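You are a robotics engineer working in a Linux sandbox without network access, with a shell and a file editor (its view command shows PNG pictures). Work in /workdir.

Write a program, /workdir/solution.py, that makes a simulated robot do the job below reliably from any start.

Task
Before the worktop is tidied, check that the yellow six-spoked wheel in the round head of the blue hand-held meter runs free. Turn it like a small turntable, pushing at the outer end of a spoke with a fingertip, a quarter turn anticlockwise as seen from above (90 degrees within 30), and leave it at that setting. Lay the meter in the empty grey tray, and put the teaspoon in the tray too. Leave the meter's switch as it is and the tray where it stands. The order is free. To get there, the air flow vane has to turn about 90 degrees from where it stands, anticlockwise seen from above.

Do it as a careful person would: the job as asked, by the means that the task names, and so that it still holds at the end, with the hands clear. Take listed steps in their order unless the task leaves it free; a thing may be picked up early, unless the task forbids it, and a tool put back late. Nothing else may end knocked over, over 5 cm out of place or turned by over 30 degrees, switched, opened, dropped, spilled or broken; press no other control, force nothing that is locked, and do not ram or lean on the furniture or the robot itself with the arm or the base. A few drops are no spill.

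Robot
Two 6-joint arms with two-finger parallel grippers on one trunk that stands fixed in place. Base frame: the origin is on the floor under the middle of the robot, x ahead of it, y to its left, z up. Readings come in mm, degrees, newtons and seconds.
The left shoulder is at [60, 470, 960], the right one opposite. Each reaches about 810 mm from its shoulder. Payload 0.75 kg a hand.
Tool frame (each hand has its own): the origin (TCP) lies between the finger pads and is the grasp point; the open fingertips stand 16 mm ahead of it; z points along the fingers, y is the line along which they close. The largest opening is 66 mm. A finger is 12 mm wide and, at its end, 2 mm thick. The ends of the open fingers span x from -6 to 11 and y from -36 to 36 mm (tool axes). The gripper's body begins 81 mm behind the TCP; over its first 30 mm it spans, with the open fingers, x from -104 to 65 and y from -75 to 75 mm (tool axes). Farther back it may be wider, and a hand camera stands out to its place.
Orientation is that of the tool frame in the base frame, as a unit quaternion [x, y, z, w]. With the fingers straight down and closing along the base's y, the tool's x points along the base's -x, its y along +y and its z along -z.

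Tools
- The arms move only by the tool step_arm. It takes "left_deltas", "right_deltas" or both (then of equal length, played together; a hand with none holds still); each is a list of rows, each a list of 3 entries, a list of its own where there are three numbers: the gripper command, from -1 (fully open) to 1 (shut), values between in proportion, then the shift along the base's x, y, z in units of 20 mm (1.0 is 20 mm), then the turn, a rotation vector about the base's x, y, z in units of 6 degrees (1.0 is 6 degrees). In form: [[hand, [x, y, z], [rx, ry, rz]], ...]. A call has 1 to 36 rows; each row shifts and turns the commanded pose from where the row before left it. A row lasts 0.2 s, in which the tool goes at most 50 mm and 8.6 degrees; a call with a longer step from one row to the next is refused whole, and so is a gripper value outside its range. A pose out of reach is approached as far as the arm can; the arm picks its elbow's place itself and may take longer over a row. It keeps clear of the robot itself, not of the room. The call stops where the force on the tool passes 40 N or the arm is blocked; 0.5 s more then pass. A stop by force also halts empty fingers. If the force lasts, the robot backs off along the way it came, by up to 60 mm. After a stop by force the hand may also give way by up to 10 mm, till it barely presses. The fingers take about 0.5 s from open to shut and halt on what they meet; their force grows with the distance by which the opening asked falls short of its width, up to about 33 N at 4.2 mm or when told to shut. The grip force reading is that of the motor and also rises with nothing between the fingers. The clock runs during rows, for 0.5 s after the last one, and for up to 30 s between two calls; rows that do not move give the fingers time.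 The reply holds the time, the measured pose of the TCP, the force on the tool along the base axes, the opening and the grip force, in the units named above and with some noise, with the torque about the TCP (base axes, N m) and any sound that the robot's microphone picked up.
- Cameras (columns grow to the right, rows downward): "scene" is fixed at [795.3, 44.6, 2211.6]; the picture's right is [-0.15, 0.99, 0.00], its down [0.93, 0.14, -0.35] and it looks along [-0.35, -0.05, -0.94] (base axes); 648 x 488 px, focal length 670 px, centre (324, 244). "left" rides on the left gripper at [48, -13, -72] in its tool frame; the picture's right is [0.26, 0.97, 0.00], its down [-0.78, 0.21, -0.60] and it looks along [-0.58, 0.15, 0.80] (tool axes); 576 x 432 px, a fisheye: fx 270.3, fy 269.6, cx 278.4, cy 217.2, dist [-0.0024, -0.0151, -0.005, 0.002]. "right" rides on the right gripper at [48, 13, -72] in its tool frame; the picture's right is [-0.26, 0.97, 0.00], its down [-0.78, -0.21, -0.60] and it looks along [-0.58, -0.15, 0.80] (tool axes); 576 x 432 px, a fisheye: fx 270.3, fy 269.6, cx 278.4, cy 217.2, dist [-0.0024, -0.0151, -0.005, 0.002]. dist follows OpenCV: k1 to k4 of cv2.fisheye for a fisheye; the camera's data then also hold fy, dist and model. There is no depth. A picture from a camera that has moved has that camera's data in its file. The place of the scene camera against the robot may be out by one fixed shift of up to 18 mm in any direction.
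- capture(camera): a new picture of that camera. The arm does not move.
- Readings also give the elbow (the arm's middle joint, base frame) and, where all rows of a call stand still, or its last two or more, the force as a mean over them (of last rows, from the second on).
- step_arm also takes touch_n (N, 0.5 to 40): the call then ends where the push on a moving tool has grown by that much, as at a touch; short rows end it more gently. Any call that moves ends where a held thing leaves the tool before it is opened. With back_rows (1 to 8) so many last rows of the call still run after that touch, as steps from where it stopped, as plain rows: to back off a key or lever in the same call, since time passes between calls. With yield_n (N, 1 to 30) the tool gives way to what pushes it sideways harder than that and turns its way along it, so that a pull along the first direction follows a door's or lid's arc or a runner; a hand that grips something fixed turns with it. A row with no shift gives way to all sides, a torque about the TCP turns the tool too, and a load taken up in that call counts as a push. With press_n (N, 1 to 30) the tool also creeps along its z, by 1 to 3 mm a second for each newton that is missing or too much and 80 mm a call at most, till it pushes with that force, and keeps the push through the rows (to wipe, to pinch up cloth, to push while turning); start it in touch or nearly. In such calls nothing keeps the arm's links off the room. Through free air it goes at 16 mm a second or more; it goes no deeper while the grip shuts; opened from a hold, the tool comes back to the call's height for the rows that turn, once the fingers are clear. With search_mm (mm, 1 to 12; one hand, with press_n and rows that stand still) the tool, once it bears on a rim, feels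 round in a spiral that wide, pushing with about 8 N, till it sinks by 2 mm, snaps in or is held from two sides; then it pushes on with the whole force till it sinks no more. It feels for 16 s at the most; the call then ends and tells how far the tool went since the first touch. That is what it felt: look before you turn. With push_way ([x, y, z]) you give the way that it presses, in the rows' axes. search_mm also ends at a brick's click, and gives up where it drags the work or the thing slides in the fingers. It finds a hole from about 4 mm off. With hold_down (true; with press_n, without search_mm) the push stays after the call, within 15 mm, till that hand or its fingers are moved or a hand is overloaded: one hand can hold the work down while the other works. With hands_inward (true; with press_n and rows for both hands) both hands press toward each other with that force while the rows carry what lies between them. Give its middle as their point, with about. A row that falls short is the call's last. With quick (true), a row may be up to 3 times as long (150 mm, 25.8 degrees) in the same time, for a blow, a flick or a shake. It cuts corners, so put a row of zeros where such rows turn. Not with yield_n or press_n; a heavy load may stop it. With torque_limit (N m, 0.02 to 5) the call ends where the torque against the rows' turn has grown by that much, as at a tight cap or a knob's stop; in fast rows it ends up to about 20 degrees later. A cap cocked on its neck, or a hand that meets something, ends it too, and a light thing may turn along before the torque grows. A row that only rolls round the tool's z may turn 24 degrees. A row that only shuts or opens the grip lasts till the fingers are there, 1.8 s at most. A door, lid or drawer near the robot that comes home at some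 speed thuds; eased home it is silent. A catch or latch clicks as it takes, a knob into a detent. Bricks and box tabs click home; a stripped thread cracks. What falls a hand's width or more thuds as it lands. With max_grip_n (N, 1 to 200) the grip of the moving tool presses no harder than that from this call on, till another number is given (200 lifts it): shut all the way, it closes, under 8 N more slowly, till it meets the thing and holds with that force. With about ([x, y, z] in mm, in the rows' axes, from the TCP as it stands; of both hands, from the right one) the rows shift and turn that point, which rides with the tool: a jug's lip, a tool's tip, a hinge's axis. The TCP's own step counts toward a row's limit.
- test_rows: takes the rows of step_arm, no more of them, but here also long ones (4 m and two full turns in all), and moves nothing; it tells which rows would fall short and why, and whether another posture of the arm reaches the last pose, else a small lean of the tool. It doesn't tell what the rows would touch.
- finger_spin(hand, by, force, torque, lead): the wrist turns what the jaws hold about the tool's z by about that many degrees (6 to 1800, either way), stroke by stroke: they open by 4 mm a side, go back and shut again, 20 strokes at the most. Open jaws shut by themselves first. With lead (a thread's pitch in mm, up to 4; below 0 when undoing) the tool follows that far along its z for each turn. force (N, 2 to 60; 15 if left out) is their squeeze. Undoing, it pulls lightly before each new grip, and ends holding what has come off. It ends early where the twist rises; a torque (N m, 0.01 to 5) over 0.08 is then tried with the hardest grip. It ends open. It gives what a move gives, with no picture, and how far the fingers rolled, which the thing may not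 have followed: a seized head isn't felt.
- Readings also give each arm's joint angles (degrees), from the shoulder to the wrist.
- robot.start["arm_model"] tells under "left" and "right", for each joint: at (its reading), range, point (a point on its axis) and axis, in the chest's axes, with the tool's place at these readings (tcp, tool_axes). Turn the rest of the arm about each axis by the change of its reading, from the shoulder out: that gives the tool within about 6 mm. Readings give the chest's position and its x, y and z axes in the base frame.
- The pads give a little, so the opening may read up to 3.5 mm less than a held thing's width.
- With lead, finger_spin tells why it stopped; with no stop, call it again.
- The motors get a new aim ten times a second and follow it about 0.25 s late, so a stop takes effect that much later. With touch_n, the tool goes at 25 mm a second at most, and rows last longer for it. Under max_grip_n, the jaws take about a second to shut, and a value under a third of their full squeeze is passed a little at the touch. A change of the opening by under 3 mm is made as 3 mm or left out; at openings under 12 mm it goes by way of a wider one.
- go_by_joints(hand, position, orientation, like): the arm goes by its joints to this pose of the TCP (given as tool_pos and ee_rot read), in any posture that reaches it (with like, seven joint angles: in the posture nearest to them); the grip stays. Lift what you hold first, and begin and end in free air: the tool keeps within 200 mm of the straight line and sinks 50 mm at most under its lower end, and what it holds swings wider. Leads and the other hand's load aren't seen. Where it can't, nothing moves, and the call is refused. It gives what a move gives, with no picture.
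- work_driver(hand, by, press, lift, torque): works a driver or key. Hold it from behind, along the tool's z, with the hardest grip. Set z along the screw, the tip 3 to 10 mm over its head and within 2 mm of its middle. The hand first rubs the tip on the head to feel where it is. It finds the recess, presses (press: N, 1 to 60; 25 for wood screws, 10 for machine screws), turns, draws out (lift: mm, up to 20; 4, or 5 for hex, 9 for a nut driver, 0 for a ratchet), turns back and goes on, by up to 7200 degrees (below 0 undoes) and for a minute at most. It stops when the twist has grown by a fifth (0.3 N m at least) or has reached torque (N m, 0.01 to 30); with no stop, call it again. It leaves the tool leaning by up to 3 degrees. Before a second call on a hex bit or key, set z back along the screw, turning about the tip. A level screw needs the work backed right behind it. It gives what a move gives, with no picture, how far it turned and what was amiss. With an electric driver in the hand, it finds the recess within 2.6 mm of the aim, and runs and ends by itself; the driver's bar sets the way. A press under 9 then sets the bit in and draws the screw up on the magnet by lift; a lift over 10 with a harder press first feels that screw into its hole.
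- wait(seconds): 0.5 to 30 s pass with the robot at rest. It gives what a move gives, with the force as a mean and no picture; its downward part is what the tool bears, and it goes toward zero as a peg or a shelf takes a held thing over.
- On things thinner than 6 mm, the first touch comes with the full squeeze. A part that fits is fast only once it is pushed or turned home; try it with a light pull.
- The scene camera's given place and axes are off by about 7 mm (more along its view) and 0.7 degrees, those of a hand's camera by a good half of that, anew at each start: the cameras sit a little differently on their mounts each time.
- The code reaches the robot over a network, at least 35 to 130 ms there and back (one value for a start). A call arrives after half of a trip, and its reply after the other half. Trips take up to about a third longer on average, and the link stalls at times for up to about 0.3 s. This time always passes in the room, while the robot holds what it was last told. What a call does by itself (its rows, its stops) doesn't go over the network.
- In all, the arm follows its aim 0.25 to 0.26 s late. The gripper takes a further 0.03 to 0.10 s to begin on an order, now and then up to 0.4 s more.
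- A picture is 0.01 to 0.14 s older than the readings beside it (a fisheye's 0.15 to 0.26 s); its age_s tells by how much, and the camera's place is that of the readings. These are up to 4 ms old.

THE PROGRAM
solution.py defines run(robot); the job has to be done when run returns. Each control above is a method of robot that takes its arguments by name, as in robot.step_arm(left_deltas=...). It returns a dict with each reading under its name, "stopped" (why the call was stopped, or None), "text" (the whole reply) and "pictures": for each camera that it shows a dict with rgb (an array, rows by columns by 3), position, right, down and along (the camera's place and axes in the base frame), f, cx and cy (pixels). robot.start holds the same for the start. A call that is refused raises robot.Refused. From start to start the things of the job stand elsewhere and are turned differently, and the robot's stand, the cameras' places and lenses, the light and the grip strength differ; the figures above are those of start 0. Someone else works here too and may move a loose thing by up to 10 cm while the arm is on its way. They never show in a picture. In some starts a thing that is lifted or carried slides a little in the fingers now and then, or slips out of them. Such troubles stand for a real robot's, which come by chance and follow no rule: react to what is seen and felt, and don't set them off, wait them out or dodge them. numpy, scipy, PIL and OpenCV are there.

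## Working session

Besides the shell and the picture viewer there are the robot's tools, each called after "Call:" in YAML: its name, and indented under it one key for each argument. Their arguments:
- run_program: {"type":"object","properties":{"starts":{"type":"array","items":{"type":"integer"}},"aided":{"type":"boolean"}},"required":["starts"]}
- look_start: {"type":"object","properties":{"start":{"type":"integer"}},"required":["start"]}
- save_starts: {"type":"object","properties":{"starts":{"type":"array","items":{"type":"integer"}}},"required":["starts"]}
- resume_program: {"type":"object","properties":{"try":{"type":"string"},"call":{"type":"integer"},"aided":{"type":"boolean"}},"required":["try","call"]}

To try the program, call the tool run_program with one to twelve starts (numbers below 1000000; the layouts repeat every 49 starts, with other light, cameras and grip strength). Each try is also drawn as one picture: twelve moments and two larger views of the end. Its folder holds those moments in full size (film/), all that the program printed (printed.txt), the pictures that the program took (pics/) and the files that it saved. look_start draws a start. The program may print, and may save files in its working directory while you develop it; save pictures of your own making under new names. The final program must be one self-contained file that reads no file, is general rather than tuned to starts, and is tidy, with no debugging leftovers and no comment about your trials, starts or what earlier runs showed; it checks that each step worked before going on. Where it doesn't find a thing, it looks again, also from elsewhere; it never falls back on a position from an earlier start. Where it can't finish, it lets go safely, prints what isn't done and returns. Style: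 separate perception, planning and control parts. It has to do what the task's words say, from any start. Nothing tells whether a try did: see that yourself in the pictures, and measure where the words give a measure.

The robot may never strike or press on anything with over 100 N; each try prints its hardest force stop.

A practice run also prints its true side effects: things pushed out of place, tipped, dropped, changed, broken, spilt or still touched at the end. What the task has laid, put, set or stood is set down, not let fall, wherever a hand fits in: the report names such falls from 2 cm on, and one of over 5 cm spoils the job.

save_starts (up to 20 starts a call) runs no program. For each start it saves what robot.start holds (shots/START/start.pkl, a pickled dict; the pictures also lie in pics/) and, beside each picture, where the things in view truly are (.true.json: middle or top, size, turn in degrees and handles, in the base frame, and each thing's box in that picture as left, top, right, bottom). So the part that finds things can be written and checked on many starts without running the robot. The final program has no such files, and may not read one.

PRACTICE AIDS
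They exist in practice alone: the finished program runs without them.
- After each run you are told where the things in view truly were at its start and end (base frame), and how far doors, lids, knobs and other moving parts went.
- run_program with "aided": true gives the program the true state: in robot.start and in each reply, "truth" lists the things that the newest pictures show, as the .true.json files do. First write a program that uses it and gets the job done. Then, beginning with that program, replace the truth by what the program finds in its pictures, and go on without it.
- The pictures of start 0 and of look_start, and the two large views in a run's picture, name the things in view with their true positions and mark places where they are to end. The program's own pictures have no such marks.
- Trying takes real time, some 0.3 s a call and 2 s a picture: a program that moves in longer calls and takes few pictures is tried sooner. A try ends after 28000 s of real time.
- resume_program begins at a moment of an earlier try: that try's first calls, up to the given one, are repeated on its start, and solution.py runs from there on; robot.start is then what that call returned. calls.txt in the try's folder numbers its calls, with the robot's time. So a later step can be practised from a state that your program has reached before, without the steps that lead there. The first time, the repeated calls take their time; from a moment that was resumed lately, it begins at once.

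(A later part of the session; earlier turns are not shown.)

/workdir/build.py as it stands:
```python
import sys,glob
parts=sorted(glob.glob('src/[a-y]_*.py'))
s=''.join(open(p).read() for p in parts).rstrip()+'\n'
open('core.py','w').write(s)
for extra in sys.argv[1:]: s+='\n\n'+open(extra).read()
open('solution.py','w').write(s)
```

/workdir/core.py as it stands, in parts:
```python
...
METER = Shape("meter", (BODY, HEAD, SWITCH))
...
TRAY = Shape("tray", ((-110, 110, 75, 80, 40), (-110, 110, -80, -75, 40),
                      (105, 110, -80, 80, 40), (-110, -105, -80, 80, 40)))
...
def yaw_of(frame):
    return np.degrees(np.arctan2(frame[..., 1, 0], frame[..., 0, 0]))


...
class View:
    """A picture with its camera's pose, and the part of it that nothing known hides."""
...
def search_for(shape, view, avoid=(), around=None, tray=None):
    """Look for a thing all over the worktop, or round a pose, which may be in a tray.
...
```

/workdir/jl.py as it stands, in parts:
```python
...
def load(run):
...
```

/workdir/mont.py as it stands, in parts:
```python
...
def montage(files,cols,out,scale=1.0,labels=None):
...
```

Call:
run_program:
  starts: [38,39,40,41,42,43,44,45,46,47,48]

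```text
start 38: the program ran to its end; ended at 297 s after 183 calls; force stops 0; side effects: none; picture: runs/039_start38/film.png
truly, at the start (base frame, mm): air flow vane middle [341.0, 419.0, 925.0], turned to -0.0 degrees (shut 0.0, open 360.0); air flow meter middle [399.0, 401.0, 929.0], turned 73.0 degrees; door kit tray top [346.0, -20.0, 918.0], turned 86.0 degrees; teaspoon middle [414.0, -254.0, 922.0], turned 77.0 degrees; air flow meter switch middle [457.0, 383.0, 956.0], turned to -0.0 degrees (shut 0.0, open 50.0); oak knob middle [555.0, 360.0, 929.0], turned -90.0 degrees; first wood screw middle [600.0, 260.0, 973.0], slid to -0.0 (shut 0.0, open 20.0); driver battery release key middle [611.0, 464.0, 951.0], turned to -0.0 degrees (shut 0.0, open 14.0); second wood screw middle [600.0, 160.0, 973.0], slid to -0.0 (shut 0.0, open 20.0); battery pack middle [608.0, 521.0, 951.0], turned -85.0 degrees; fixing rail middle [600.0, 160.0, 938.0], turned -90.0 degrees; moisture meter switch middle [597.0, -525.0, 956.0], turned to -0.0 degrees (shut 0.0, open 50.0); second panel cam middle [585.0, -290.0, 933.0], turned to 0.0 degrees (shut 0.0, open 180.0); moisture meter middle [638.0, -531.0, 929.0], turned -98.0 degrees; door kit tray middle [346.0, -20.0, 935.0], turned 86.0 degrees; cross screwdriver middle [700.0, 140.0, 929.0], turned -87.0 degrees
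truly, at the end (base frame, mm): air flow vane middle [377.0, 38.0, 929.0], turned to 93.9 degrees (shut 0.0, open 360.0); air flow meter middle [371.0, -23.0, 933.0], turned -6.0 degrees; door kit tray top [346.0, -20.0, 918.0], turned 85.0 degrees; teaspoon middle [311.0, -12.0, 926.0], turned 83.0 degrees; moisture meter switch middle [597.0, -525.0, 956.0], turned to -0.0 degrees (shut 0.0, open 50.0); cabinet leg middle [580.0, 680.0, 955.0], turned -90.0 degrees; battery pack middle [608.0, 521.0, 951.0], turned -85.0 degrees; driver battery release key middle [611.0, 464.0, 951.0], turned to -0.0 degrees (shut 0.0, open 14.0); oak knob middle [555.0, 360.0, 929.0], turned -90.0 degrees; moisture meter middle [638.0, -531.0, 929.0], turned -98.0 degrees
truly, parts that move: air flow vane turns from 0 (shut) to 360 (open) degrees: -0 at the start, -1.8 to 93.9 on the way, 93.9 at the end; air flow meter switch turns from 0 (shut) to 50 (open) degrees: -0 at the start, -0 to -0 on the way, 0 at the end; first wood screw slides from 0 (shut) to 20 (open) mm: -0 at the start, -0 to -0 on the way, -0 at the end; driver battery release key turns from 0 (shut) to 14 (open) degrees: -0 at the start, -0 to -0 on the way, -0 at the end; second wood screw slides from 0 (shut) to 20 (open) mm: -0 at the start, -0 to -0 on the way, -0 at the end; moisture meter switch turns from 0 (shut) to 50 (open) degrees: -0 at the start, -0 to -0 on the way, -0 at the end; second panel cam turns from 0 (shut) to 180 (open) degrees: 0 at the start, 0 to 0 on the way, 0 at the end; second standing dowel slides from 0 (shut) to 11 (open) mm: 0 at the start, 0 to 0 on the way, 0 at the end
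Trouble: the teaspoon was lost from sight.

start 39: the program ran to its end; ended at 346 s after 205 calls; force stops 0; side effects: none; picture: runs/039_start39/film.png
truly, at the start (base frame, mm): air flow vane middle [499.0, 78.0, 925.0], turned to -0.0 degrees (shut 0.0, open 360.0); air flow meter middle [526.0, 133.0, 929.0], turned 154.0 degrees; door kit tray top [447.0, -116.0, 918.0], turned -94.0 degrees; teaspoon middle [435.0, -337.0, 922.0], turned 105.0 degrees; door kit tray middle [447.0, -116.0, 935.0], turned -94.0 degrees; cabinet leg middle [630.0, 580.0, 955.0], turned -90.0 degrees; screw carton middle [650.0, 700.0, 942.0], turned -82.0 degrees; battery pack middle [658.0, 421.0, 951.0], turned -85.0 degrees; first panel cam middle [635.0, -270.0, 933.0], turned to 0.0 degrees (shut 0.0, open 180.0)
truly, at the end (base frame, mm): air flow vane middle [488.0, -47.0, 929.0], turned to 82.1 degrees (shut 0.0, open 360.0); air flow meter middle [477.0, -107.0, 933.0], turned -10.0 degrees; door kit tray top [445.0, -117.0, 918.0], turned -93.0 degrees; teaspoon middle [411.0, -111.0, 926.0], turned 86.0 degrees; cabinet leg middle [630.0, 580.0, 955.0], turned -90.0 degrees; moisture meter switch middle [647.0, -626.0, 956.0], turned to -0.0 degrees (shut 0.0, open 50.0)
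truly, parts that move: air flow vane turns from 0 (shut) to 360 (open) degrees: -0 at the start, -0 to 83.9 on the way, 82.1 at the end; first panel cam turns from 0 (shut) to 180 (open) degrees: 0 at the start, 0 to 0 on the way, 0 at the end; air flow meter switch turns from 0 (shut) to 50 (open) degrees: -0 at the start, -0 to -0 on the way, -0 at the end; driver battery release key turns from 0 (shut) to 14 (open) degrees: -0 at the start, -0 to -0 on the way, -0 at the end; first wood screw slides from 0 (shut) to 20 (open) mm: -0 at the start, -0 to -0 on the way, -0 at the end; second wood screw slides from 0 (shut) to 20 (open) mm: -0 at the start, -0 to -0 on the way, -0 at the end; driver chuck turns from 0 (shut) to 360 (open) degrees: -0 at the start, -0 to -0 on the way, -0 at the end; first standing dowel slides from 0 (shut) to 11 (open) mm: 0 at the start, 0 to 0 on the way, 0 at the end
Trouble: the wheel's spokes cannot be made out.

start 40: the program ran to its end; ended at 288 s after 171 calls; force stops 0; side effects: none; picture: runs/039_start40/film.png
truly, at the start (base frame, mm): air flow vane middle [457.0, 330.0, 925.0], turned to -0.0 degrees (shut 0.0, open 360.0); air flow meter middle [456.0, 269.0, 929.0], turned -1.0 degrees; door kit tray top [484.0, 26.0, 918.0], turned -85.0 degrees; teaspoon middle [513.0, -218.0, 922.0], turned -38.0 degrees; air flow meter switch middle [455.0, 208.0, 956.0], turned to -0.0 degrees (shut 0.0, open 50.0); door kit tray middle [484.0, 26.0, 935.0], turned -85.0 degrees; first wood screw middle [650.0, 210.0, 973.0], slid to -0.0 (shut 0.0, open 20.0); oak knob middle [605.0, 310.0, 929.0], turned -90.0 degrees; second wood screw middle [650.0, 110.0, 973.0], slid to -0.0 (shut 0.0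, open 20.0); third wood screw middle [650.0, 10.0, 953.0], slid to 20.5 (shut 0.0, open 20.0); fixing rail middle [650.0, 110.0, 938.0], turned -90.0 degrees; first panel cam middle [635.0, -220.0, 933.0], turned to 0.0 degrees (shut 0.0, open 180.0)
truly, at the end (base frame, mm): air flow vane middle [497.0, 83.0, 929.0], turned to 89.0 degrees (shut 0.0, open 360.0); air flow meter middle [511.0, 23.0, 933.0], turned 13.0 degrees; door kit tray top [484.0, 26.0, 918.0], turned -85.0 degrees; teaspoon middle [449.0, 22.0, 926.0], turned 103.0 degrees; moisture meter switch middle [647.0, -576.0, 956.0], turned to -0.0 degrees (shut 0.0, open 50.0)
truly, parts that move: air flow vane turns from 0 (shut) to 360 (open) degrees: -0 at the start, -2.3 to 89 on the way, 89 at the end; air flow meter switch turns from 0 (shut) to 50 (open) degrees: -0 at the start, -0 to -0 on the way, -0 at the end; first wood screw slides from 0 (shut) to 20 (open) mm: -0 at the start, -0 to -0 on the way, -0 at the end; second wood screw slides from 0 (shut) to 20 (open) mm: -0 at the start, -0 to -0 on the way, -0 at the end; third wood screw slides from 0 (shut) to 20 (open) mm: 20.5 at the start, 20.5 to 20.5 on the way, 20.5 at the end; first panel cam turns from 0 (shut) to 180 (open) degrees: 0 at the start, 0 to 0 on the way, 0 at the end; moisture meter switch turns from 0 (shut) to 50 (open) degrees: -0 at the start, -0 to -0 on the way, -0 at the end; driver battery release key turns from 0 (shut) to 14 (open) degrees: -0 at the start, -0 to -0 on the way, -0 at the end
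Trouble: the meter was lost from sight.

start 41: the program ran to its end; ended at 244 s after 153 calls; force stops 0; side effects: none; picture: runs/039_start41/film.png
truly, at the start (base frame, mm): air flow vane middle [398.0, 200.0, 925.0], turned to -0.0 degrees (shut 0.0, open 360.0); air flow meter middle [355.0, 243.0, 929.0], turned -135.0 degrees; door kit tray top [350.0, -149.0, 918.0], turned 116.0 degrees; teaspoon middle [446.0, -380.0, 922.0], turned -149.0 degrees; door kit tray middle [350.0, -149.0, 935.0], turned 116.0 degrees; air flow meter switch middle [312.0, 286.0, 956.0], turned to -0.0 degrees (shut 0.0, open 50.0); second wood screw middle [600.0, 60.0, 973.0], slid to -0.0 (shut 0.0, open 20.0); first wood screw middle [600.0, 160.0, 973.0], slid to -0.0 (shut 0.0, open 20.0); fixing rail middle [600.0, 60.0, 938.0], turned -90.0 degrees; oak knob middle [555.0, 260.0, 929.0], turned -90.0 degrees; first panel cam middle [585.0, -270.0, 933.0], turned to 0.0 degrees (shut 0.0, open 180.0); first standing dowel middle [660.0, -210.0, 946.0], slid to 0.0 (shut 0.0, open 11.0)
truly, at the end (base frame, mm): air flow vane middle [392.0, -203.0, 929.0], turned to 100.8 degrees (shut 0.0, open 360.0); air flow meter middle [374.0, -144.0, 933.0], turned -163.0 degrees; door kit tray top [350.0, -149.0, 918.0], turned 116.0 degrees; teaspoon middle [316.0, -163.0, 926.0], turned 116.0 degrees; moisture meter switch middle [597.0, -625.0, 956.0], turned to -0.0 degrees (shut 0.0, open 50.0); second panel cam middle [585.0, -390.0, 933.0], turned to 0.0 degrees (shut 0.0, open 180.0); moisture meter middle [638.0, -631.0, 929.0], turned -98.0 degrees
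truly, parts that move: air flow vane turns from 0 (shut) to 360 (open) degrees: -0 at the start, -0 to 100.8 on the way, 100.8 at the end; air flow meter switch turns from 0 (shut) to 50 (open) degrees: -0 at the start, -0 to -0 on the way, -0 at the end; second wood screw slides from 0 (shut) to 20 (open) mm: -0 at the start, -0 to -0 on the way, -0 at the end; first wood screw slides from 0 (shut) to 20 (open) mm: -0 at the start, -0 to -0 on the way, -0 at the end; first panel cam turns from 0 (shut) to 180 (open) degrees: 0 at the start, 0 to 0 on the way, 0 at the end; first standing dowel slides from 0 (shut) to 11 (open) mm: 0 at the start, 0 to 0 on the way, 0 at the end; moisture meter switch turns from 0 (shut) to 50 (open) degrees: -0 at the start, -0 to -0 on the way, -0 at the end; second panel cam turns from 0 (shut) to 180 (open) degrees: 0 at the start, 0 to 0 on the way, 0 at the end

start 42: the program ran to its end; ended at 259 s after 163 calls; force stops 0; side effects: none; picture: runs/039_start42/film.png
truly, at the start (base frame, mm): air flow vane middle [397.0, 93.0, 925.0], turned to -0.0 degrees (shut 0.0, open 360.0); air flow meter middle [441.0, 135.0, 929.0], turned 134.0 degrees; door kit tray top [406.0, -73.0, 918.0], turned 92.0 degrees; teaspoon middle [417.0, -235.0, 922.0], turned -171.0 degrees; door kit tray middle [406.0, -73.0, 935.0], turned 92.0 degrees; air flow meter switch middle [484.0, 177.0, 956.0], turned to -0.0 degrees (shut 0.0, open 50.0); third wood screw middle [600.0, -90.0, 953.0], slid to 20.5 (shut 0.0, open 20.0); oak knob middle [555.0, 210.0, 929.0], turned -90.0 degrees; first panel cam middle [585.0, -320.0, 933.0], turned to 0.0 degrees (shut 0.0, open 180.0); second wood screw middle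 [600.0, 10.0, 973.0], slid to -0.0 (shut 0.0, open 20.0); first wood screw middle [600.0, 110.0, 973.0], slid to -0.0 (shut 0.0, open 20.0); fixing rail middle [600.0, 10.0, 938.0], turned -90.0 degrees; first standing dowel middle [660.0, -260.0, 946.0], slid to 0.0 (shut 0.0, open 11.0); drawer side panel middle [620.0, -380.0, 924.0], turned -90.0 degrees; second panel cam middle [585.0, -440.0, 933.0], turned to 0.0 degrees (shut 0.0, open 180.0); driver battery release key middle [611.0, 314.0, 951.0], turned to -0.0 degrees (shut 0.0, open 14.0)
truly, at the end (base frame, mm): air flow vane middle [404.0, -17.0, 929.0], turned to 76.2 degrees (shut 0.0, open 360.0); air flow meter middle [406.0, -78.0, 933.0], turned 2.0 degrees; door kit tray top [406.0, -73.0, 918.0], turned 93.0 degrees; teaspoon middle [463.0, -64.0, 926.0], turned 93.0 degrees; cabinet leg middle [580.0, 530.0, 955.0], turned -90.0 degrees; moisture meter switch middle [597.0, -675.0, 956.0], turned to -0.0 degrees (shut 0.0, open 50.0); battery pack middle [608.0, 371.0, 951.0], turned -85.0 degrees
truly, parts that move: air flow vane turns from 0 (shut) to 360 (open) degrees: -0 at the start, -0 to 86.4 on the way, 76.2 at the end; air flow meter switch turns from 0 (shut) to 50 (open) degrees: -0 at the start, -0 to -0 on the way, -0 at the end; third wood screw slides from 0 (shut) to 20 (open) mm: 20.5 at the start, 20.5 to 20.5 on the way, 20.5 at the end; first panel cam turns from 0 (shut) to 180 (open) degrees: 0 at the start, 0 to 0 on the way, 0 at the end; second wood screw slides from 0 (shut) to 20 (open) mm: -0 at the start, -0 to -0 on the way, -0 at the end; first wood screw slides from 0 (shut) to 20 (open) mm: -0 at the start, -0 to -0 on the way, -0 at the end; first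 standing dowel slides from 0 (shut) to 11 (open) mm: 0 at the start, 0 to 0 on the way, 0 at the end; second panel cam turns from 0 (shut) to 180 (open) degrees: 0 at the start, 0 to 0 on the way, 0 at the end
Trouble: the teaspoon was lost from sight.

start 43: the program ran to its end; ended at 251 s after 155 calls; force stops 0; side effects: none; picture: runs/039_start43/film.png
truly, at the start (base frame, mm): air flow vane middle [461.0, 133.0, 925.0], turned to -0.0 degrees (shut 0.0, open 360.0); air flow meter middle [410.0, 166.0, 929.0], turned -123.0 degrees; door kit tray top [436.0, -41.0, 918.0], turned 8.0 degrees; teaspoon middle [504.0, -250.0, 922.0], turned 11.0 degrees; air flow meter switch middle [359.0, 198.0, 956.0], turned to -0.0 degrees (shut 0.0, open 50.0); door kit tray middle [436.0, -41.0, 935.0], turned 8.0 degrees; first panel cam middle [635.0, -170.0, 933.0], turned to 0.0 degrees (shut 0.0, open 180.0); second panel cam middle [635.0, -290.0, 933.0], turned to 0.0 degrees (shut 0.0, open 180.0); drawer side panel middle [670.0, -230.0, 924.0], turned -90.0 degrees; second wood screw middle [650.0, 160.0, 973.0], slid to -0.0 (shut 0.0, open 20.0); third wood screw middle [650.0, 60.0, 953.0], slid to 20.5 (shut 0.0, open 20.0); fixing rail middle [650.0, 160.0, 938.0], turned -90.0 degrees; first standing dowel middle [710.0, -110.0, 946.0], slid to 0.0 (shut 0.0, open 11.0); first wood screw middle [650.0, 260.0, 973.0], slid to -0.0 (shut 0.0, open 20.0)
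truly, at the end (base frame, mm): air flow vane middle [505.0, -23.0, 929.0], turned to 102.1 degrees (shut 0.0, open 360.0); air flow meter middle [444.0, -32.0, 933.0], turned -82.0 degrees; door kit tray top [436.0, -29.0, 918.0], turned 8.0 degrees; teaspoon middle [423.0, 24.0, 926.0], turned -159.0 degrees; moisture meter switch middle [647.0, -525.0, 956.0], turned to -0.0 degrees (shut 0.0, open 50.0); battery pack middle [658.0, 521.0, 951.0], turned -85.0 degrees
truly, parts that move: air flow vane turns from 0 (shut) to 360 (open) degrees: -0 at the start, -0.1 to 102.1 on the way, 102.1 at the end; air flow meter switch turns from 0 (shut) to 50 (open) degrees: -0 at the start, -0 to 0.1 on the way, 0 at the end; first panel cam turns from 0 (shut) to 180 (open) degrees: 0 at the start, 0 to 0 on the way, 0 at the end; second panel cam turns from 0 (shut) to 180 (open) degrees: 0 at the start, 0 to 0 on the way, 0 at the end; second wood screw slides from 0 (shut) to 20 (open) mm: -0 at the start, -0 to -0 on the way, -0 at the end; third wood screw slides from 0 (shut) to 20 (open) mm: 20.5 at the start, 20.5 to 20.5 on the way, 20.5 at the end; first standing dowel slides from 0 (shut) to 11 (open) mm: 0 at the start, 0 to 0 on the way, 0 at the end; first wood screw slides from 0 (shut) to 20 (open) mm: -0 at the start, -0 to -0 on the way, -0 at the end

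start 44: the program ran to its end; ended at 263 s after 168 calls; force stops 0; side effects: none; picture: runs/039_start44/film.png
truly, at the start (base frame, mm): air flow vane middle [384.0, 293.0, 925.0], turned to -0.0 degrees (shut 0.0, open 360.0); air flow meter middle [403.0, 235.0, 929.0], turned 19.0 degrees; door kit tray top [375.0, -117.0, 918.0], turned 101.0 degrees; teaspoon middle [413.0, -417.0, 922.0], turned -55.0 degrees; door kit tray middle [375.0, -117.0, 935.0], turned 101.0 degrees; air flow meter switch middle [423.0, 178.0, 956.0], turned to -0.0 degrees (shut 0.0, open 50.0); second wood screw middle [600.0, 60.0, 973.0], slid to -0.0 (shut 0.0, open 20.0); first wood screw middle [600.0, 160.0, 973.0], slid to -0.0 (shut 0.0, open 20.0); fixing rail middle [600.0, 60.0, 938.0], turned -90.0 degrees; oak knob middle [555.0, 260.0, 929.0], turned -90.0 degrees; first panel cam middle [585.0, -270.0, 933.0], turned to 0.0 degrees (shut 0.0, open 180.0); first standing dowel middle [660.0, -210.0, 946.0], slid to 0.0 (shut 0.0, open 11.0)
truly, at the end (base frame, mm): air flow vane middle [348.0, -65.0, 929.0], turned to 96.1 degrees (shut 0.0, open 360.0); air flow meter middle [362.0, -125.0, 933.0], turned 13.0 degrees; door kit tray top [375.0, -117.0, 918.0], turned 101.0 degrees; teaspoon middle [414.0, -108.0, 926.0], turned 100.0 degrees; cabinet leg middle [580.0, 580.0, 955.0], turned -90.0 degrees; moisture meter switch middle [597.0, -626.0, 956.0], turned to -0.0 degrees (shut 0.0, open 50.0); screw carton middle [600.0, 700.0, 942.0], turned -82.0 degrees; second panel cam middle [585.0, -390.0, 933.0], turned to 0.0 degrees (shut 0.0, open 180.0); battery pack middle [608.0, 421.0, 951.0], turned -85.0 degrees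; air flow meter switch middle [376.0, -184.0, 960.0], turned to -0.0 degrees (shut 0.0, open 50.0); moisture meter middle [637.0, -631.0, 929.0], turned -98.0 degrees
truly, parts that move: air flow vane turns from 0 (shut) to 360 (open) degrees: -0 at the start, -3.2 to 96.1 on the way, 96.1 at the end; air flow meter switch turns from 0 (shut) to 50 (open) degrees: -0 at the start, -0 to -0 on the way, -0 at the end; second wood screw slides from 0 (shut) to 20 (open) mm: -0 at the start, -0 to -0 on the way, -0 at the end; first wood screw slides from 0 (shut) to 20 (open) mm: -0 at the start, -0 to -0 on the way, -0 at the end; first panel cam turns from 0 (shut) to 180 (open) degrees: 0 at the start, 0 to 0 on the way, 0 at the end; first standing dowel slides from 0 (shut) to 11 (open) mm: 0 at the start, 0 to 0 on the way, 0 at the end; moisture meter switch turns from 0 (shut) to 50 (open) degrees: -0 at the start, -0 to -0 on the way, -0 at the end; second panel cam turns from 0 (shut) to 180 (open) degrees: 0 at the start, 0 to 0 on the way, 0 at the end
Trouble: the teaspoon was lost from sight.

start 45: the program ran to its end; ended at 242 s after 147 calls; force stops 0; side effects: none; picture: runs/039_start45/film.png
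truly, at the start (base frame, mm): air flow vane middle [408.0, 318.0, 925.0], turned to -0.0 degrees (shut 0.0, open 360.0); air flow meter middle [347.0, 311.0, 929.0], turned -84.0 degrees; door kit tray top [382.0, -36.0, 918.0], turned 95.0 degrees; teaspoon middle [345.0, -266.0, 922.0], turned -120.0 degrees; air flow meter switch middle [287.0, 304.0, 956.0], turned to -0.0 degrees (shut 0.0, open 50.0); door kit tray middle [382.0, -36.0, 935.0], turned 95.0 degrees; oak knob middle [555.0, 310.0, 929.0], turned -90.0 degrees; first wood screw middle [600.0, 210.0, 973.0], slid to -0.0 (shut 0.0, open 20.0); second wood screw middle [600.0, 110.0, 973.0], slid to -0.0 (shut 0.0, open 20.0); driver battery release key middle [611.0, 413.0, 951.0], turned to -0.0 degrees (shut 0.0, open 14.0); fixing rail middle [600.0, 110.0, 938.0], turned -90.0 degrees; first panel cam middle [585.0, -220.0, 933.0], turned to 0.0 degrees (shut 0.0, open 180.0); battery pack middle [608.0, 471.0, 951.0], turned -85.0 degrees; first standing dowel middle [660.0, -160.0, 946.0], slid to 0.0 (shut 0.0, open 11.0); cross screwdriver middle [700.0, 90.0, 929.0], turned -87.0 degrees; drawer side panel middle [620.0, -280.0, 924.0], turned -90.0 degrees
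truly, at the end (base frame, mm): air flow vane middle [415.0, -97.0, 929.0], turned to 92.4 degrees (shut 0.0, open 360.0); air flow meter middle [411.0, -36.0, 933.0], turned -176.0 degrees; door kit tray top [384.0, -39.0, 918.0], turned 93.0 degrees; teaspoon middle [348.0, -42.0, 926.0], turned -87.0 degrees; moisture meter switch middle [597.0, -576.0, 956.0], turned to -0.0 degrees (shut 0.0, open 50.0); moisture meter middle [637.0, -581.0, 929.0], turned -98.0 degrees; second panel cam middle [585.0, -340.0, 933.0], turned to 0.0 degrees (shut 0.0, open 180.0)
truly, parts that move: air flow vane turns from 0 (shut) to 360 (open) degrees: -0 at the start, -1.2 to 92.4 on the way, 92.4 at the end; air flow meter switch turns from 0 (shut) to 50 (open) degrees: -0 at the start, -0 to -0 on the way, -0 at the end; first wood screw slides from 0 (shut) to 20 (open) mm: -0 at the start, -0 to -0 on the way, -0 at the end; second wood screw slides from 0 (shut) to 20 (open) mm: -0 at the start, -0 to -0 on the way, -0 at the end; driver battery release key turns from 0 (shut) to 14 (open) degrees: -0 at the start, -0 to -0 on the way, -0 at the end; first panel cam turns from 0 (shut) to 180 (open) degrees: 0 at the start, 0 to 0 on the way, 0 at the end; first standing dowel slides from 0 (shut) to 11 (open) mm: 0 at the start, 0 to 0 on the way, 0 at the end; second panel cam turns from 0 (shut) to 180 (open) degrees: 0 at the start, 0 to 0 on the way, 0 at the end

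start 46: the program ran to its end; ended at 306 s after 190 calls; force stops 0; side effects: none; picture: runs/039_start46/film.png
truly, at the start (base frame, mm): air flow vane middle [385.0, 161.0, 925.0], turned to -0.0 degrees (shut 0.0, open 360.0); air flow meter middle [438.0, 131.0, 929.0], turned 60.0 degrees; door kit tray top [441.0, -106.0, 918.0], turned -95.0 degrees; teaspoon middle [383.0, -346.0, 922.0], turned -55.0 degrees; door kit tray middle [441.0, -106.0, 935.0], turned -95.0 degrees; air flow meter switch middle [490.0, 101.0, 956.0], turned to -0.0 degrees (shut 0.0, open 50.0); second wood screw middle [600.0, 60.0, 973.0], slid to -0.0 (shut 0.0, open 20.0); first wood screw middle [600.0, 160.0, 973.0], slid to -0.0 (shut 0.0, open 20.0); fixing rail middle [600.0, 60.0, 938.0], turned -90.0 degrees; third wood screw middle [600.0, -40.0, 953.0], slid to 20.5 (shut 0.0, open 20.0); oak knob middle [555.0, 260.0, 929.0], turned -90.0 degrees; first panel cam middle [585.0, -270.0, 933.0], turned to 0.0 degrees (shut 0.0, open 180.0); first standing dowel middle [660.0, -210.0, 946.0], slid to 0.0 (shut 0.0, open 11.0)
truly, at the end (base frame, mm): air flow vane middle [468.0, -49.0, 929.0], turned to 86.8 degrees (shut 0.0, open 360.0); air flow meter middle [464.0, -110.0, 933.0], turned -3.0 degrees; door kit tray top [441.0, -106.0, 918.0], turned -95.0 degrees; teaspoon middle [402.0, -99.0, 926.0], turned 86.0 degrees; moisture meter switch middle [597.0, -626.0, 956.0], turned to -0.0 degrees (shut 0.0, open 50.0); battery pack middle [608.0, 421.0, 951.0], turned -85.0 degrees; second panel cam middle [585.0, -390.0, 933.0], turned to 0.0 degrees (shut 0.0, open 180.0); moisture meter middle [637.0, -631.0, 929.0], turned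 -98.0 degrees
truly, parts that move: air flow vane turns from 0 (shut) to 360 (open) degrees: -0 at the start, -0 to 86.8 on the way, 86.8 at the end; air flow meter switch turns from 0 (shut) to 50 (open) degrees: -0 at the start, -0 to -0 on the way, -0 at the end; second wood screw slides from 0 (shut) to 20 (open) mm: -0 at the start, -0 to -0 on the way, -0 at the end; first wood screw slides from 0 (shut) to 20 (open) mm: -0 at the start, -0 to -0 on the way, -0 at the end; third wood screw slides from 0 (shut) to 20 (open) mm: 20.5 at the start, 20.5 to 20.5 on the way, 20.5 at the end; first panel cam turns from 0 (shut) to 180 (open) degrees: 0 at the start, 0 to 0 on the way, 0 at the end; first standing dowel slides from 0 (shut) to 11 (open) mm: 0 at the start, 0 to 0 on the way, 0 at the end; moisture meter switch turns from 0 (shut) to 50 (open) degrees: -0 at the start, -0 to -0 on the way, -0 at the end

start 47: the program ran to its end; ended at 267 s after 161 calls; force stops 0; side effects: none; picture: runs/039_start47/film.png
truly, at the start (base frame, mm): air flow vane middle [375.0, 251.0, 925.0], turned to -0.0 degrees (shut 0.0, open 360.0); air flow meter middle [436.0, 258.0, 929.0], turned 97.0 degrees; door kit tray top [426.0, -61.0, 918.0], turned 143.0 degrees; teaspoon middle [536.0, -305.0, 922.0], turned 82.0 degrees; door kit tray middle [426.0, -61.0, 935.0], turned 143.0 degrees; air flow meter switch middle [495.0, 265.0, 956.0], turned to -0.0 degrees (shut 0.0, open 50.0); second wood screw middle [650.0, 110.0, 973.0], slid to -0.0 (shut 0.0, open 20.0); first wood screw middle [650.0, 210.0, 973.0], slid to -0.0 (shut 0.0, open 20.0); fixing rail middle [650.0, 110.0, 938.0], turned -90.0 degrees; first panel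 cam middle [635.0, -220.0, 933.0], turned to 0.0 degrees (shut 0.0, open 180.0); oak knob middle [605.0, 310.0, 929.0], turned -90.0 degrees
truly, at the end (base frame, mm): air flow vane middle [394.0, -15.0, 929.0], turned to 85.8 degrees (shut 0.0, open 360.0); air flow meter middle [442.0, -53.0, 933.0], turned 53.0 degrees; door kit tray top [426.0, -61.0, 918.0], turned 143.0 degrees; teaspoon middle [399.0, -90.0, 926.0], turned -38.0 degrees; moisture meter switch middle [647.0, -576.0, 956.0], turned to -0.0 degrees (shut 0.0, open 50.0)
truly, parts that move: air flow vane turns from 0 (shut) to 360 (open) degrees: -0 at the start, -0 to 85.8 on the way, 85.8 at the end; air flow meter switch turns from 0 (shut) to 50 (open) degrees: -0 at the start, -0 to -0 on the way, -0 at the end; second wood screw slides from 0 (shut) to 20 (open) mm: -0 at the start, -0 to -0 on the way, -0 at the end; first wood screw slides from 0 (shut) to 20 (open) mm: -0 at the start, -0 to -0 on the way, -0 at the end; first panel cam turns from 0 (shut) to 180 (open) degrees: 0 at the start, 0 to 0 on the way, 0 at the end; moisture meter switch turns from 0 (shut) to 50 (open) degrees: -0 at the start, -0 to -0 on the way, -0 at the end; cordless driver trigger slides from 0 (shut) to 7 (open) mm: -0 at the start, -0 to -0 on the way, -0 at the end; driver chuck turns from 0 (shut) to 360 (open) degrees: -0 at the start, -0 to -0 on the way, -0 at the end
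Trouble: the teaspoon was lost from sight.

start 48: the program ran to its end; ended at 301 s after 179 calls; force stops 0; side effects: none; picture: runs/039_start48/film.png
truly, at the start (base frame, mm): air flow vane middle [403.0, 186.0, 925.0], turned to -0.0 degrees (shut 0.0, open 360.0); air flow meter middle [464.0, 178.0, 929.0], turned 82.0 degrees; door kit tray top [413.0, -22.0, 918.0], turned 82.0 degrees; teaspoon middle [445.0, -243.0, 922.0], turned -35.0 degrees; door kit tray middle [413.0, -22.0, 935.0], turned 82.0 degrees; air flow meter switch middle [523.0, 169.0, 956.0], turned to -0.0 degrees (shut 0.0, open 50.0); second wood screw middle [650.0, 160.0, 973.0], slid to -0.0 (shut 0.0, open 20.0); fixing rail middle [650.0, 160.0, 938.0], turned -90.0 degrees
truly, at the end (base frame, mm): air flow vane middle [442.0, 36.0, 929.0], turned to 86.9 degrees (shut 0.0, open 360.0); air flow meter middle [434.0, -24.0, 933.0], turned -7.0 degrees; door kit tray top [414.0, -21.0, 918.0], turned 82.0 degrees; teaspoon middle [370.0, -18.0, 926.0], turned 81.0 degrees; moisture meter switch middle [647.0, -526.0, 956.0], turned to -0.0 degrees (shut 0.0, open 50.0)
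truly, parts that move: air flow vane turns from 0 (shut) to 360 (open) degrees: -0 at the start, -0 to 86.9 on the way, 86.9 at the end; air flow meter switch turns from 0 (shut) to 50 (open) degrees: -0 at the start, -0 to -0 on the way, -0 at the end; second wood screw slides from 0 (shut) to 20 (open) mm: -0 at the start, -0 to -0 on the way, -0 at the end; cordless driver trigger slides from 0 (shut) to 7 (open) mm: -0 at the start, -0 to -0 on the way, -0 at the end; first standing dowel slides from 0 (shut) to 11 (open) mm: 0 at the start, 0 to 0 on the way, 0 at the end; driver battery release key turns from 0 (shut) to 14 (open) degrees: -0 at the start, -0 to -0 on the way, -0 at the end; third wood screw slides from 0 (shut) to 20 (open) mm: 20.5 at the start, 20.5 to 20.5 on the way, 20.5 at the end; first panel cam turns from 0 (shut) to 180 (open) degrees: 0 at the start, 0 to 0 on the way, 0 at the end
Trouble: stopped in row 7 (right hand): the held thing left the tool; the commanded pose is now the measured one.
```

View /workdir/runs/039_start43/film.png

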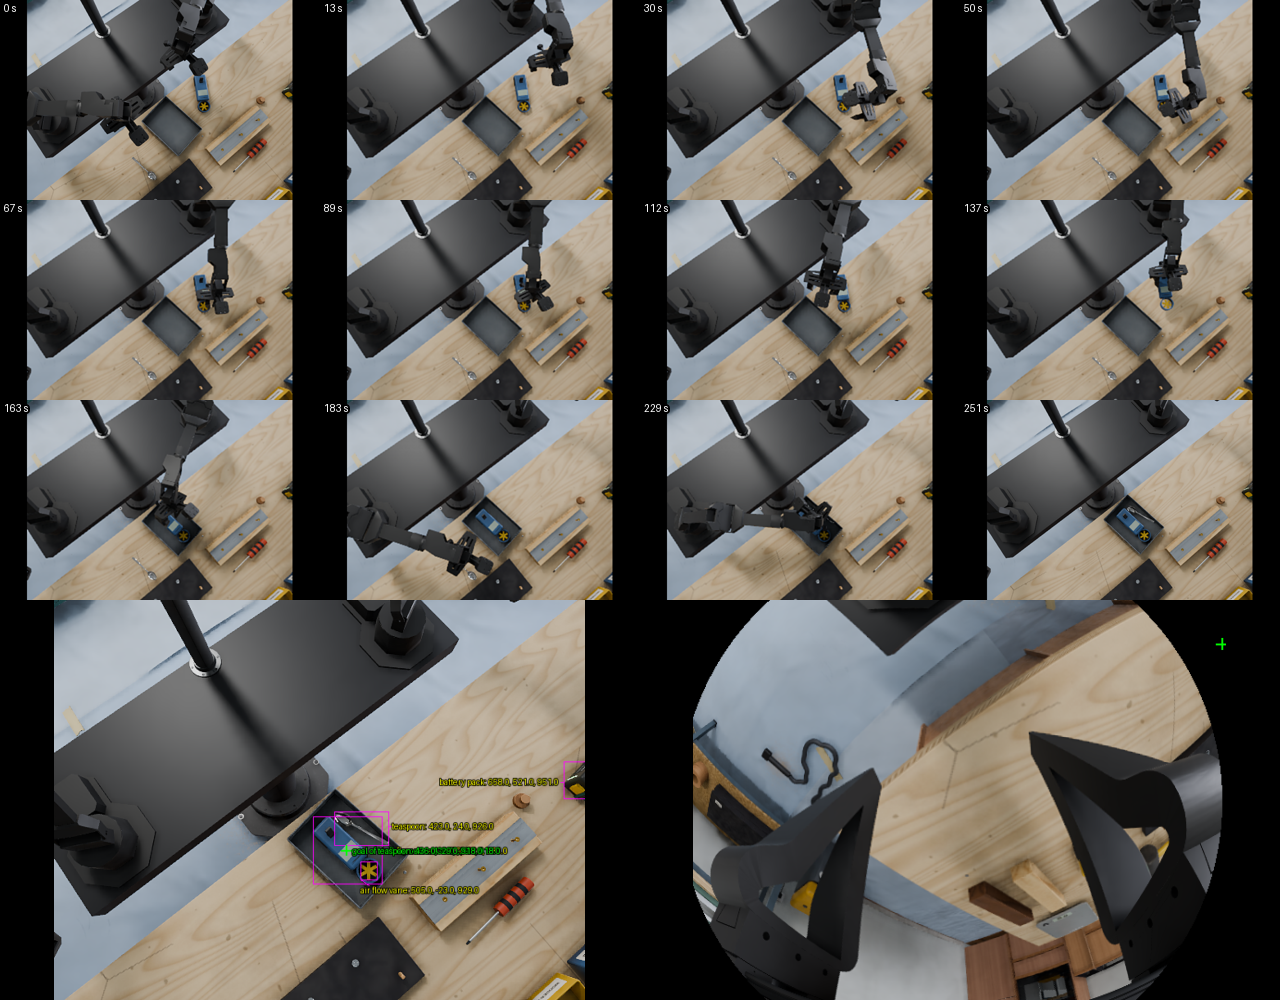

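```bash
cd /workdir && ls runs/039_start43/pics/*.png | xargs -n1 basename | tr '\n' ' '; echo; tail -62 runs/039_start43/calls.txt | cut -c1-110; cat mont.py
```

```text
000_left.png 000_right.png 000_scene.png 004_scene.png 008_left.png 011_scene.png 015_left.png 019_left.png 022_left.png 025_left.png 027_left.png 030_left.png 034_left.png 036_left.png 039_left.png 041_left.png 044_left.png 046_left.png 049_left.png 051_left.png 054_left.png 057_left.png 058_left.png 061_left.png 066_left.png 068_scene.png 072_left.png 075_left.png 078_left.png 081_left.png 084_left.png 093_left.png 096_left.png 099_left.png 101_left.png 121_left.png 124_scene.png 127_right.png 129_right.png 133_right.png 136_right.png 138_right.png 148_right.png 150_right.png 156_right.png 158_right.png 160_right.png 183_right.png 185_scene.png 
94 161.7 s step_arm
95 163.1 s step_arm
96 166.3 s step_arm
97 167.8 s step_arm
98 167.9 s capture
99 172.0 s step_arm
100 172.1 s capture
101 175.7 s step_arm
102 177.2 s step_arm
103 177.4 s capture
104 180.1 s step_arm
105 180.2 s capture
106 182.8 s step_arm
107 184.4 s step_arm
108 184.6 s capture
109 186.3 s step_arm
110 188.5 s step_arm
111 188.5 s capture
112 189.8 s step_arm
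113 189.9 s capture
114 191.1 s step_arm
115 192.3 s step_arm
116 193.5 s step_arm
117 194.6 s step_arm
118 196.0 s step_arm
119 197.4 s step_arm
120 198.4 s step_arm
121 200.3 s step_arm
122 200.4 s capture
123 202.6 s step_arm
124 202.6 s capture
125 205.0 s step_arm
126 207.4 s step_arm
127 209.6 s step_arm
128 211.7 s step_arm
129 211.8 s capture
130 213.4 s step_arm
131 213.4 s capture
132 215.4 s step_arm
133 215.5 s capture
134 217.0 s step_arm
135 218.2 s step_arm
136 219.4 s step_arm
137 220.6 s step_arm
138 221.8 s step_arm
139 222.9 s step_arm
140 224.1 s step_arm
141 225.5 s step_arm
142 226.9 s step_arm
143 228.1 s step_arm
144 229.3 s step_arm
145 230.3 s step_arm
146 231.4 s step_arm
147 233.2 s step_arm
148 235.4 s step_arm
149 236.8 s step_arm
150 239.6 s step_arm
151 245.0 s step_arm
152 246.5 s step_arm
153 246.6 s capture
154 250.9 s step_arm
155 251.0 s capture
import sys,cv2,numpy as np
def montage(files,cols,out,scale=1.0,labels=None):
    ims=[]
    for i,f in enumerate(files):
        im=cv2.imread(f) if isinstance(f,str) else f
        if scale!=1: im=cv2.resize(im,None,fx=scale,fy=scale,interpolation=cv2.INTER_AREA if scale<1 else cv2.INTER_CUBIC)
        im=im.copy()
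        if labels: cv2.putText(im,str(labels[i]),(5,20),0,0.6,(0,0,255),2)
        ims.append(im)
    h=max(i.shape[0] for i in ims); w=max(i.shape[1] for i in ims)
    rows=(len(ims)+cols-1)//cols
    M=np.zeros((rows*h,cols*w,3),np.uint8)
    for i,im in enumerate(ims):
        r,c=divmod(i,cols); M[r*h:r*h+im.shape[0],c*w:c*w+im.shape[1]]=im
    cv2.imwrite(out,M)
if __name__=='__main__':
    for k in range(4):
        S=[s for s in range(1+k*9,1+k*9+9)]
        montage([f'shots/{s}/pics/000_scene.png' for s in S],3,f'view/scene{k}.png',1.0,S)
```

```bash
cd /workdir && python - <<'EOF'
from mont import montage
import json,cv2,numpy as np
from core import *
d='runs/039_start43/pics/'
n=['101_left','121_left','129_right','156_right','160_right','183_right']
montage([d+x+'.png' for x in n],3,'view/m.png',0.85,n)
for x in ('004','068','124','185'):
    p=json.load(open(d+x+'_scene.json'));p['rgb']=cv2.imread(d+x+'_scene.png')[...,::-1]
    v=View(p);f=search_for(TRAY,v);m=search_for(METER,v);print(x,f[:2,3].round(1),yaw_of(f).round(1),'meter',m[:2,3].round(1),yaw_of(m).round(1))
EOF
```

```text
004 [446.1 -37.4] 8.0 meter [418.5 169.7] -33.0
068 [445.9 -37.4] 8.1 meter [417.4 171.6] -32.3
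124 [445.7 -37.3] -171.9 meter [451.9 -32.1] 7.7
185 [445.9 -25.1] 9.3 meter [453.  -26.7] 6.8
```

View /workdir/view/m.png

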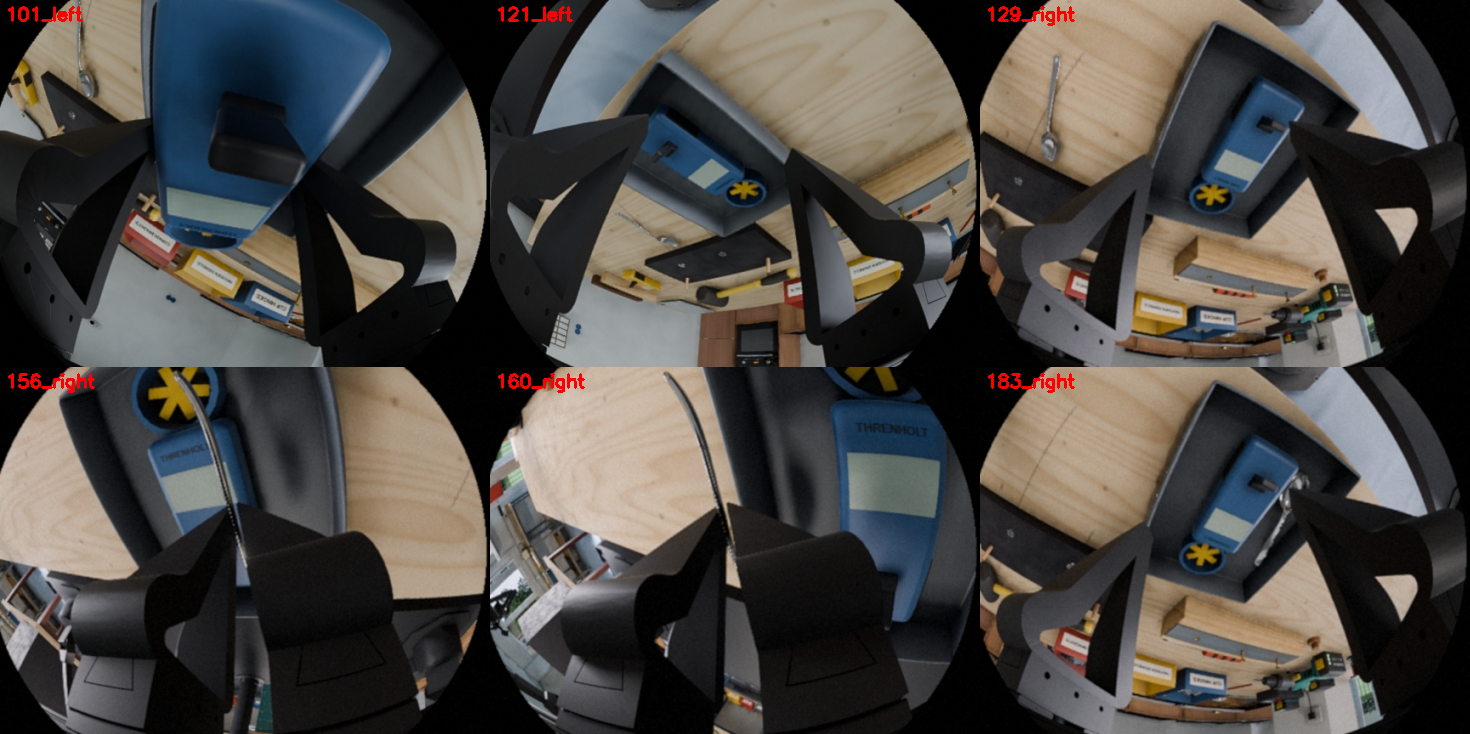

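```bash
cd /workdir && python build.py trace.py
```

```text
(no output)
```

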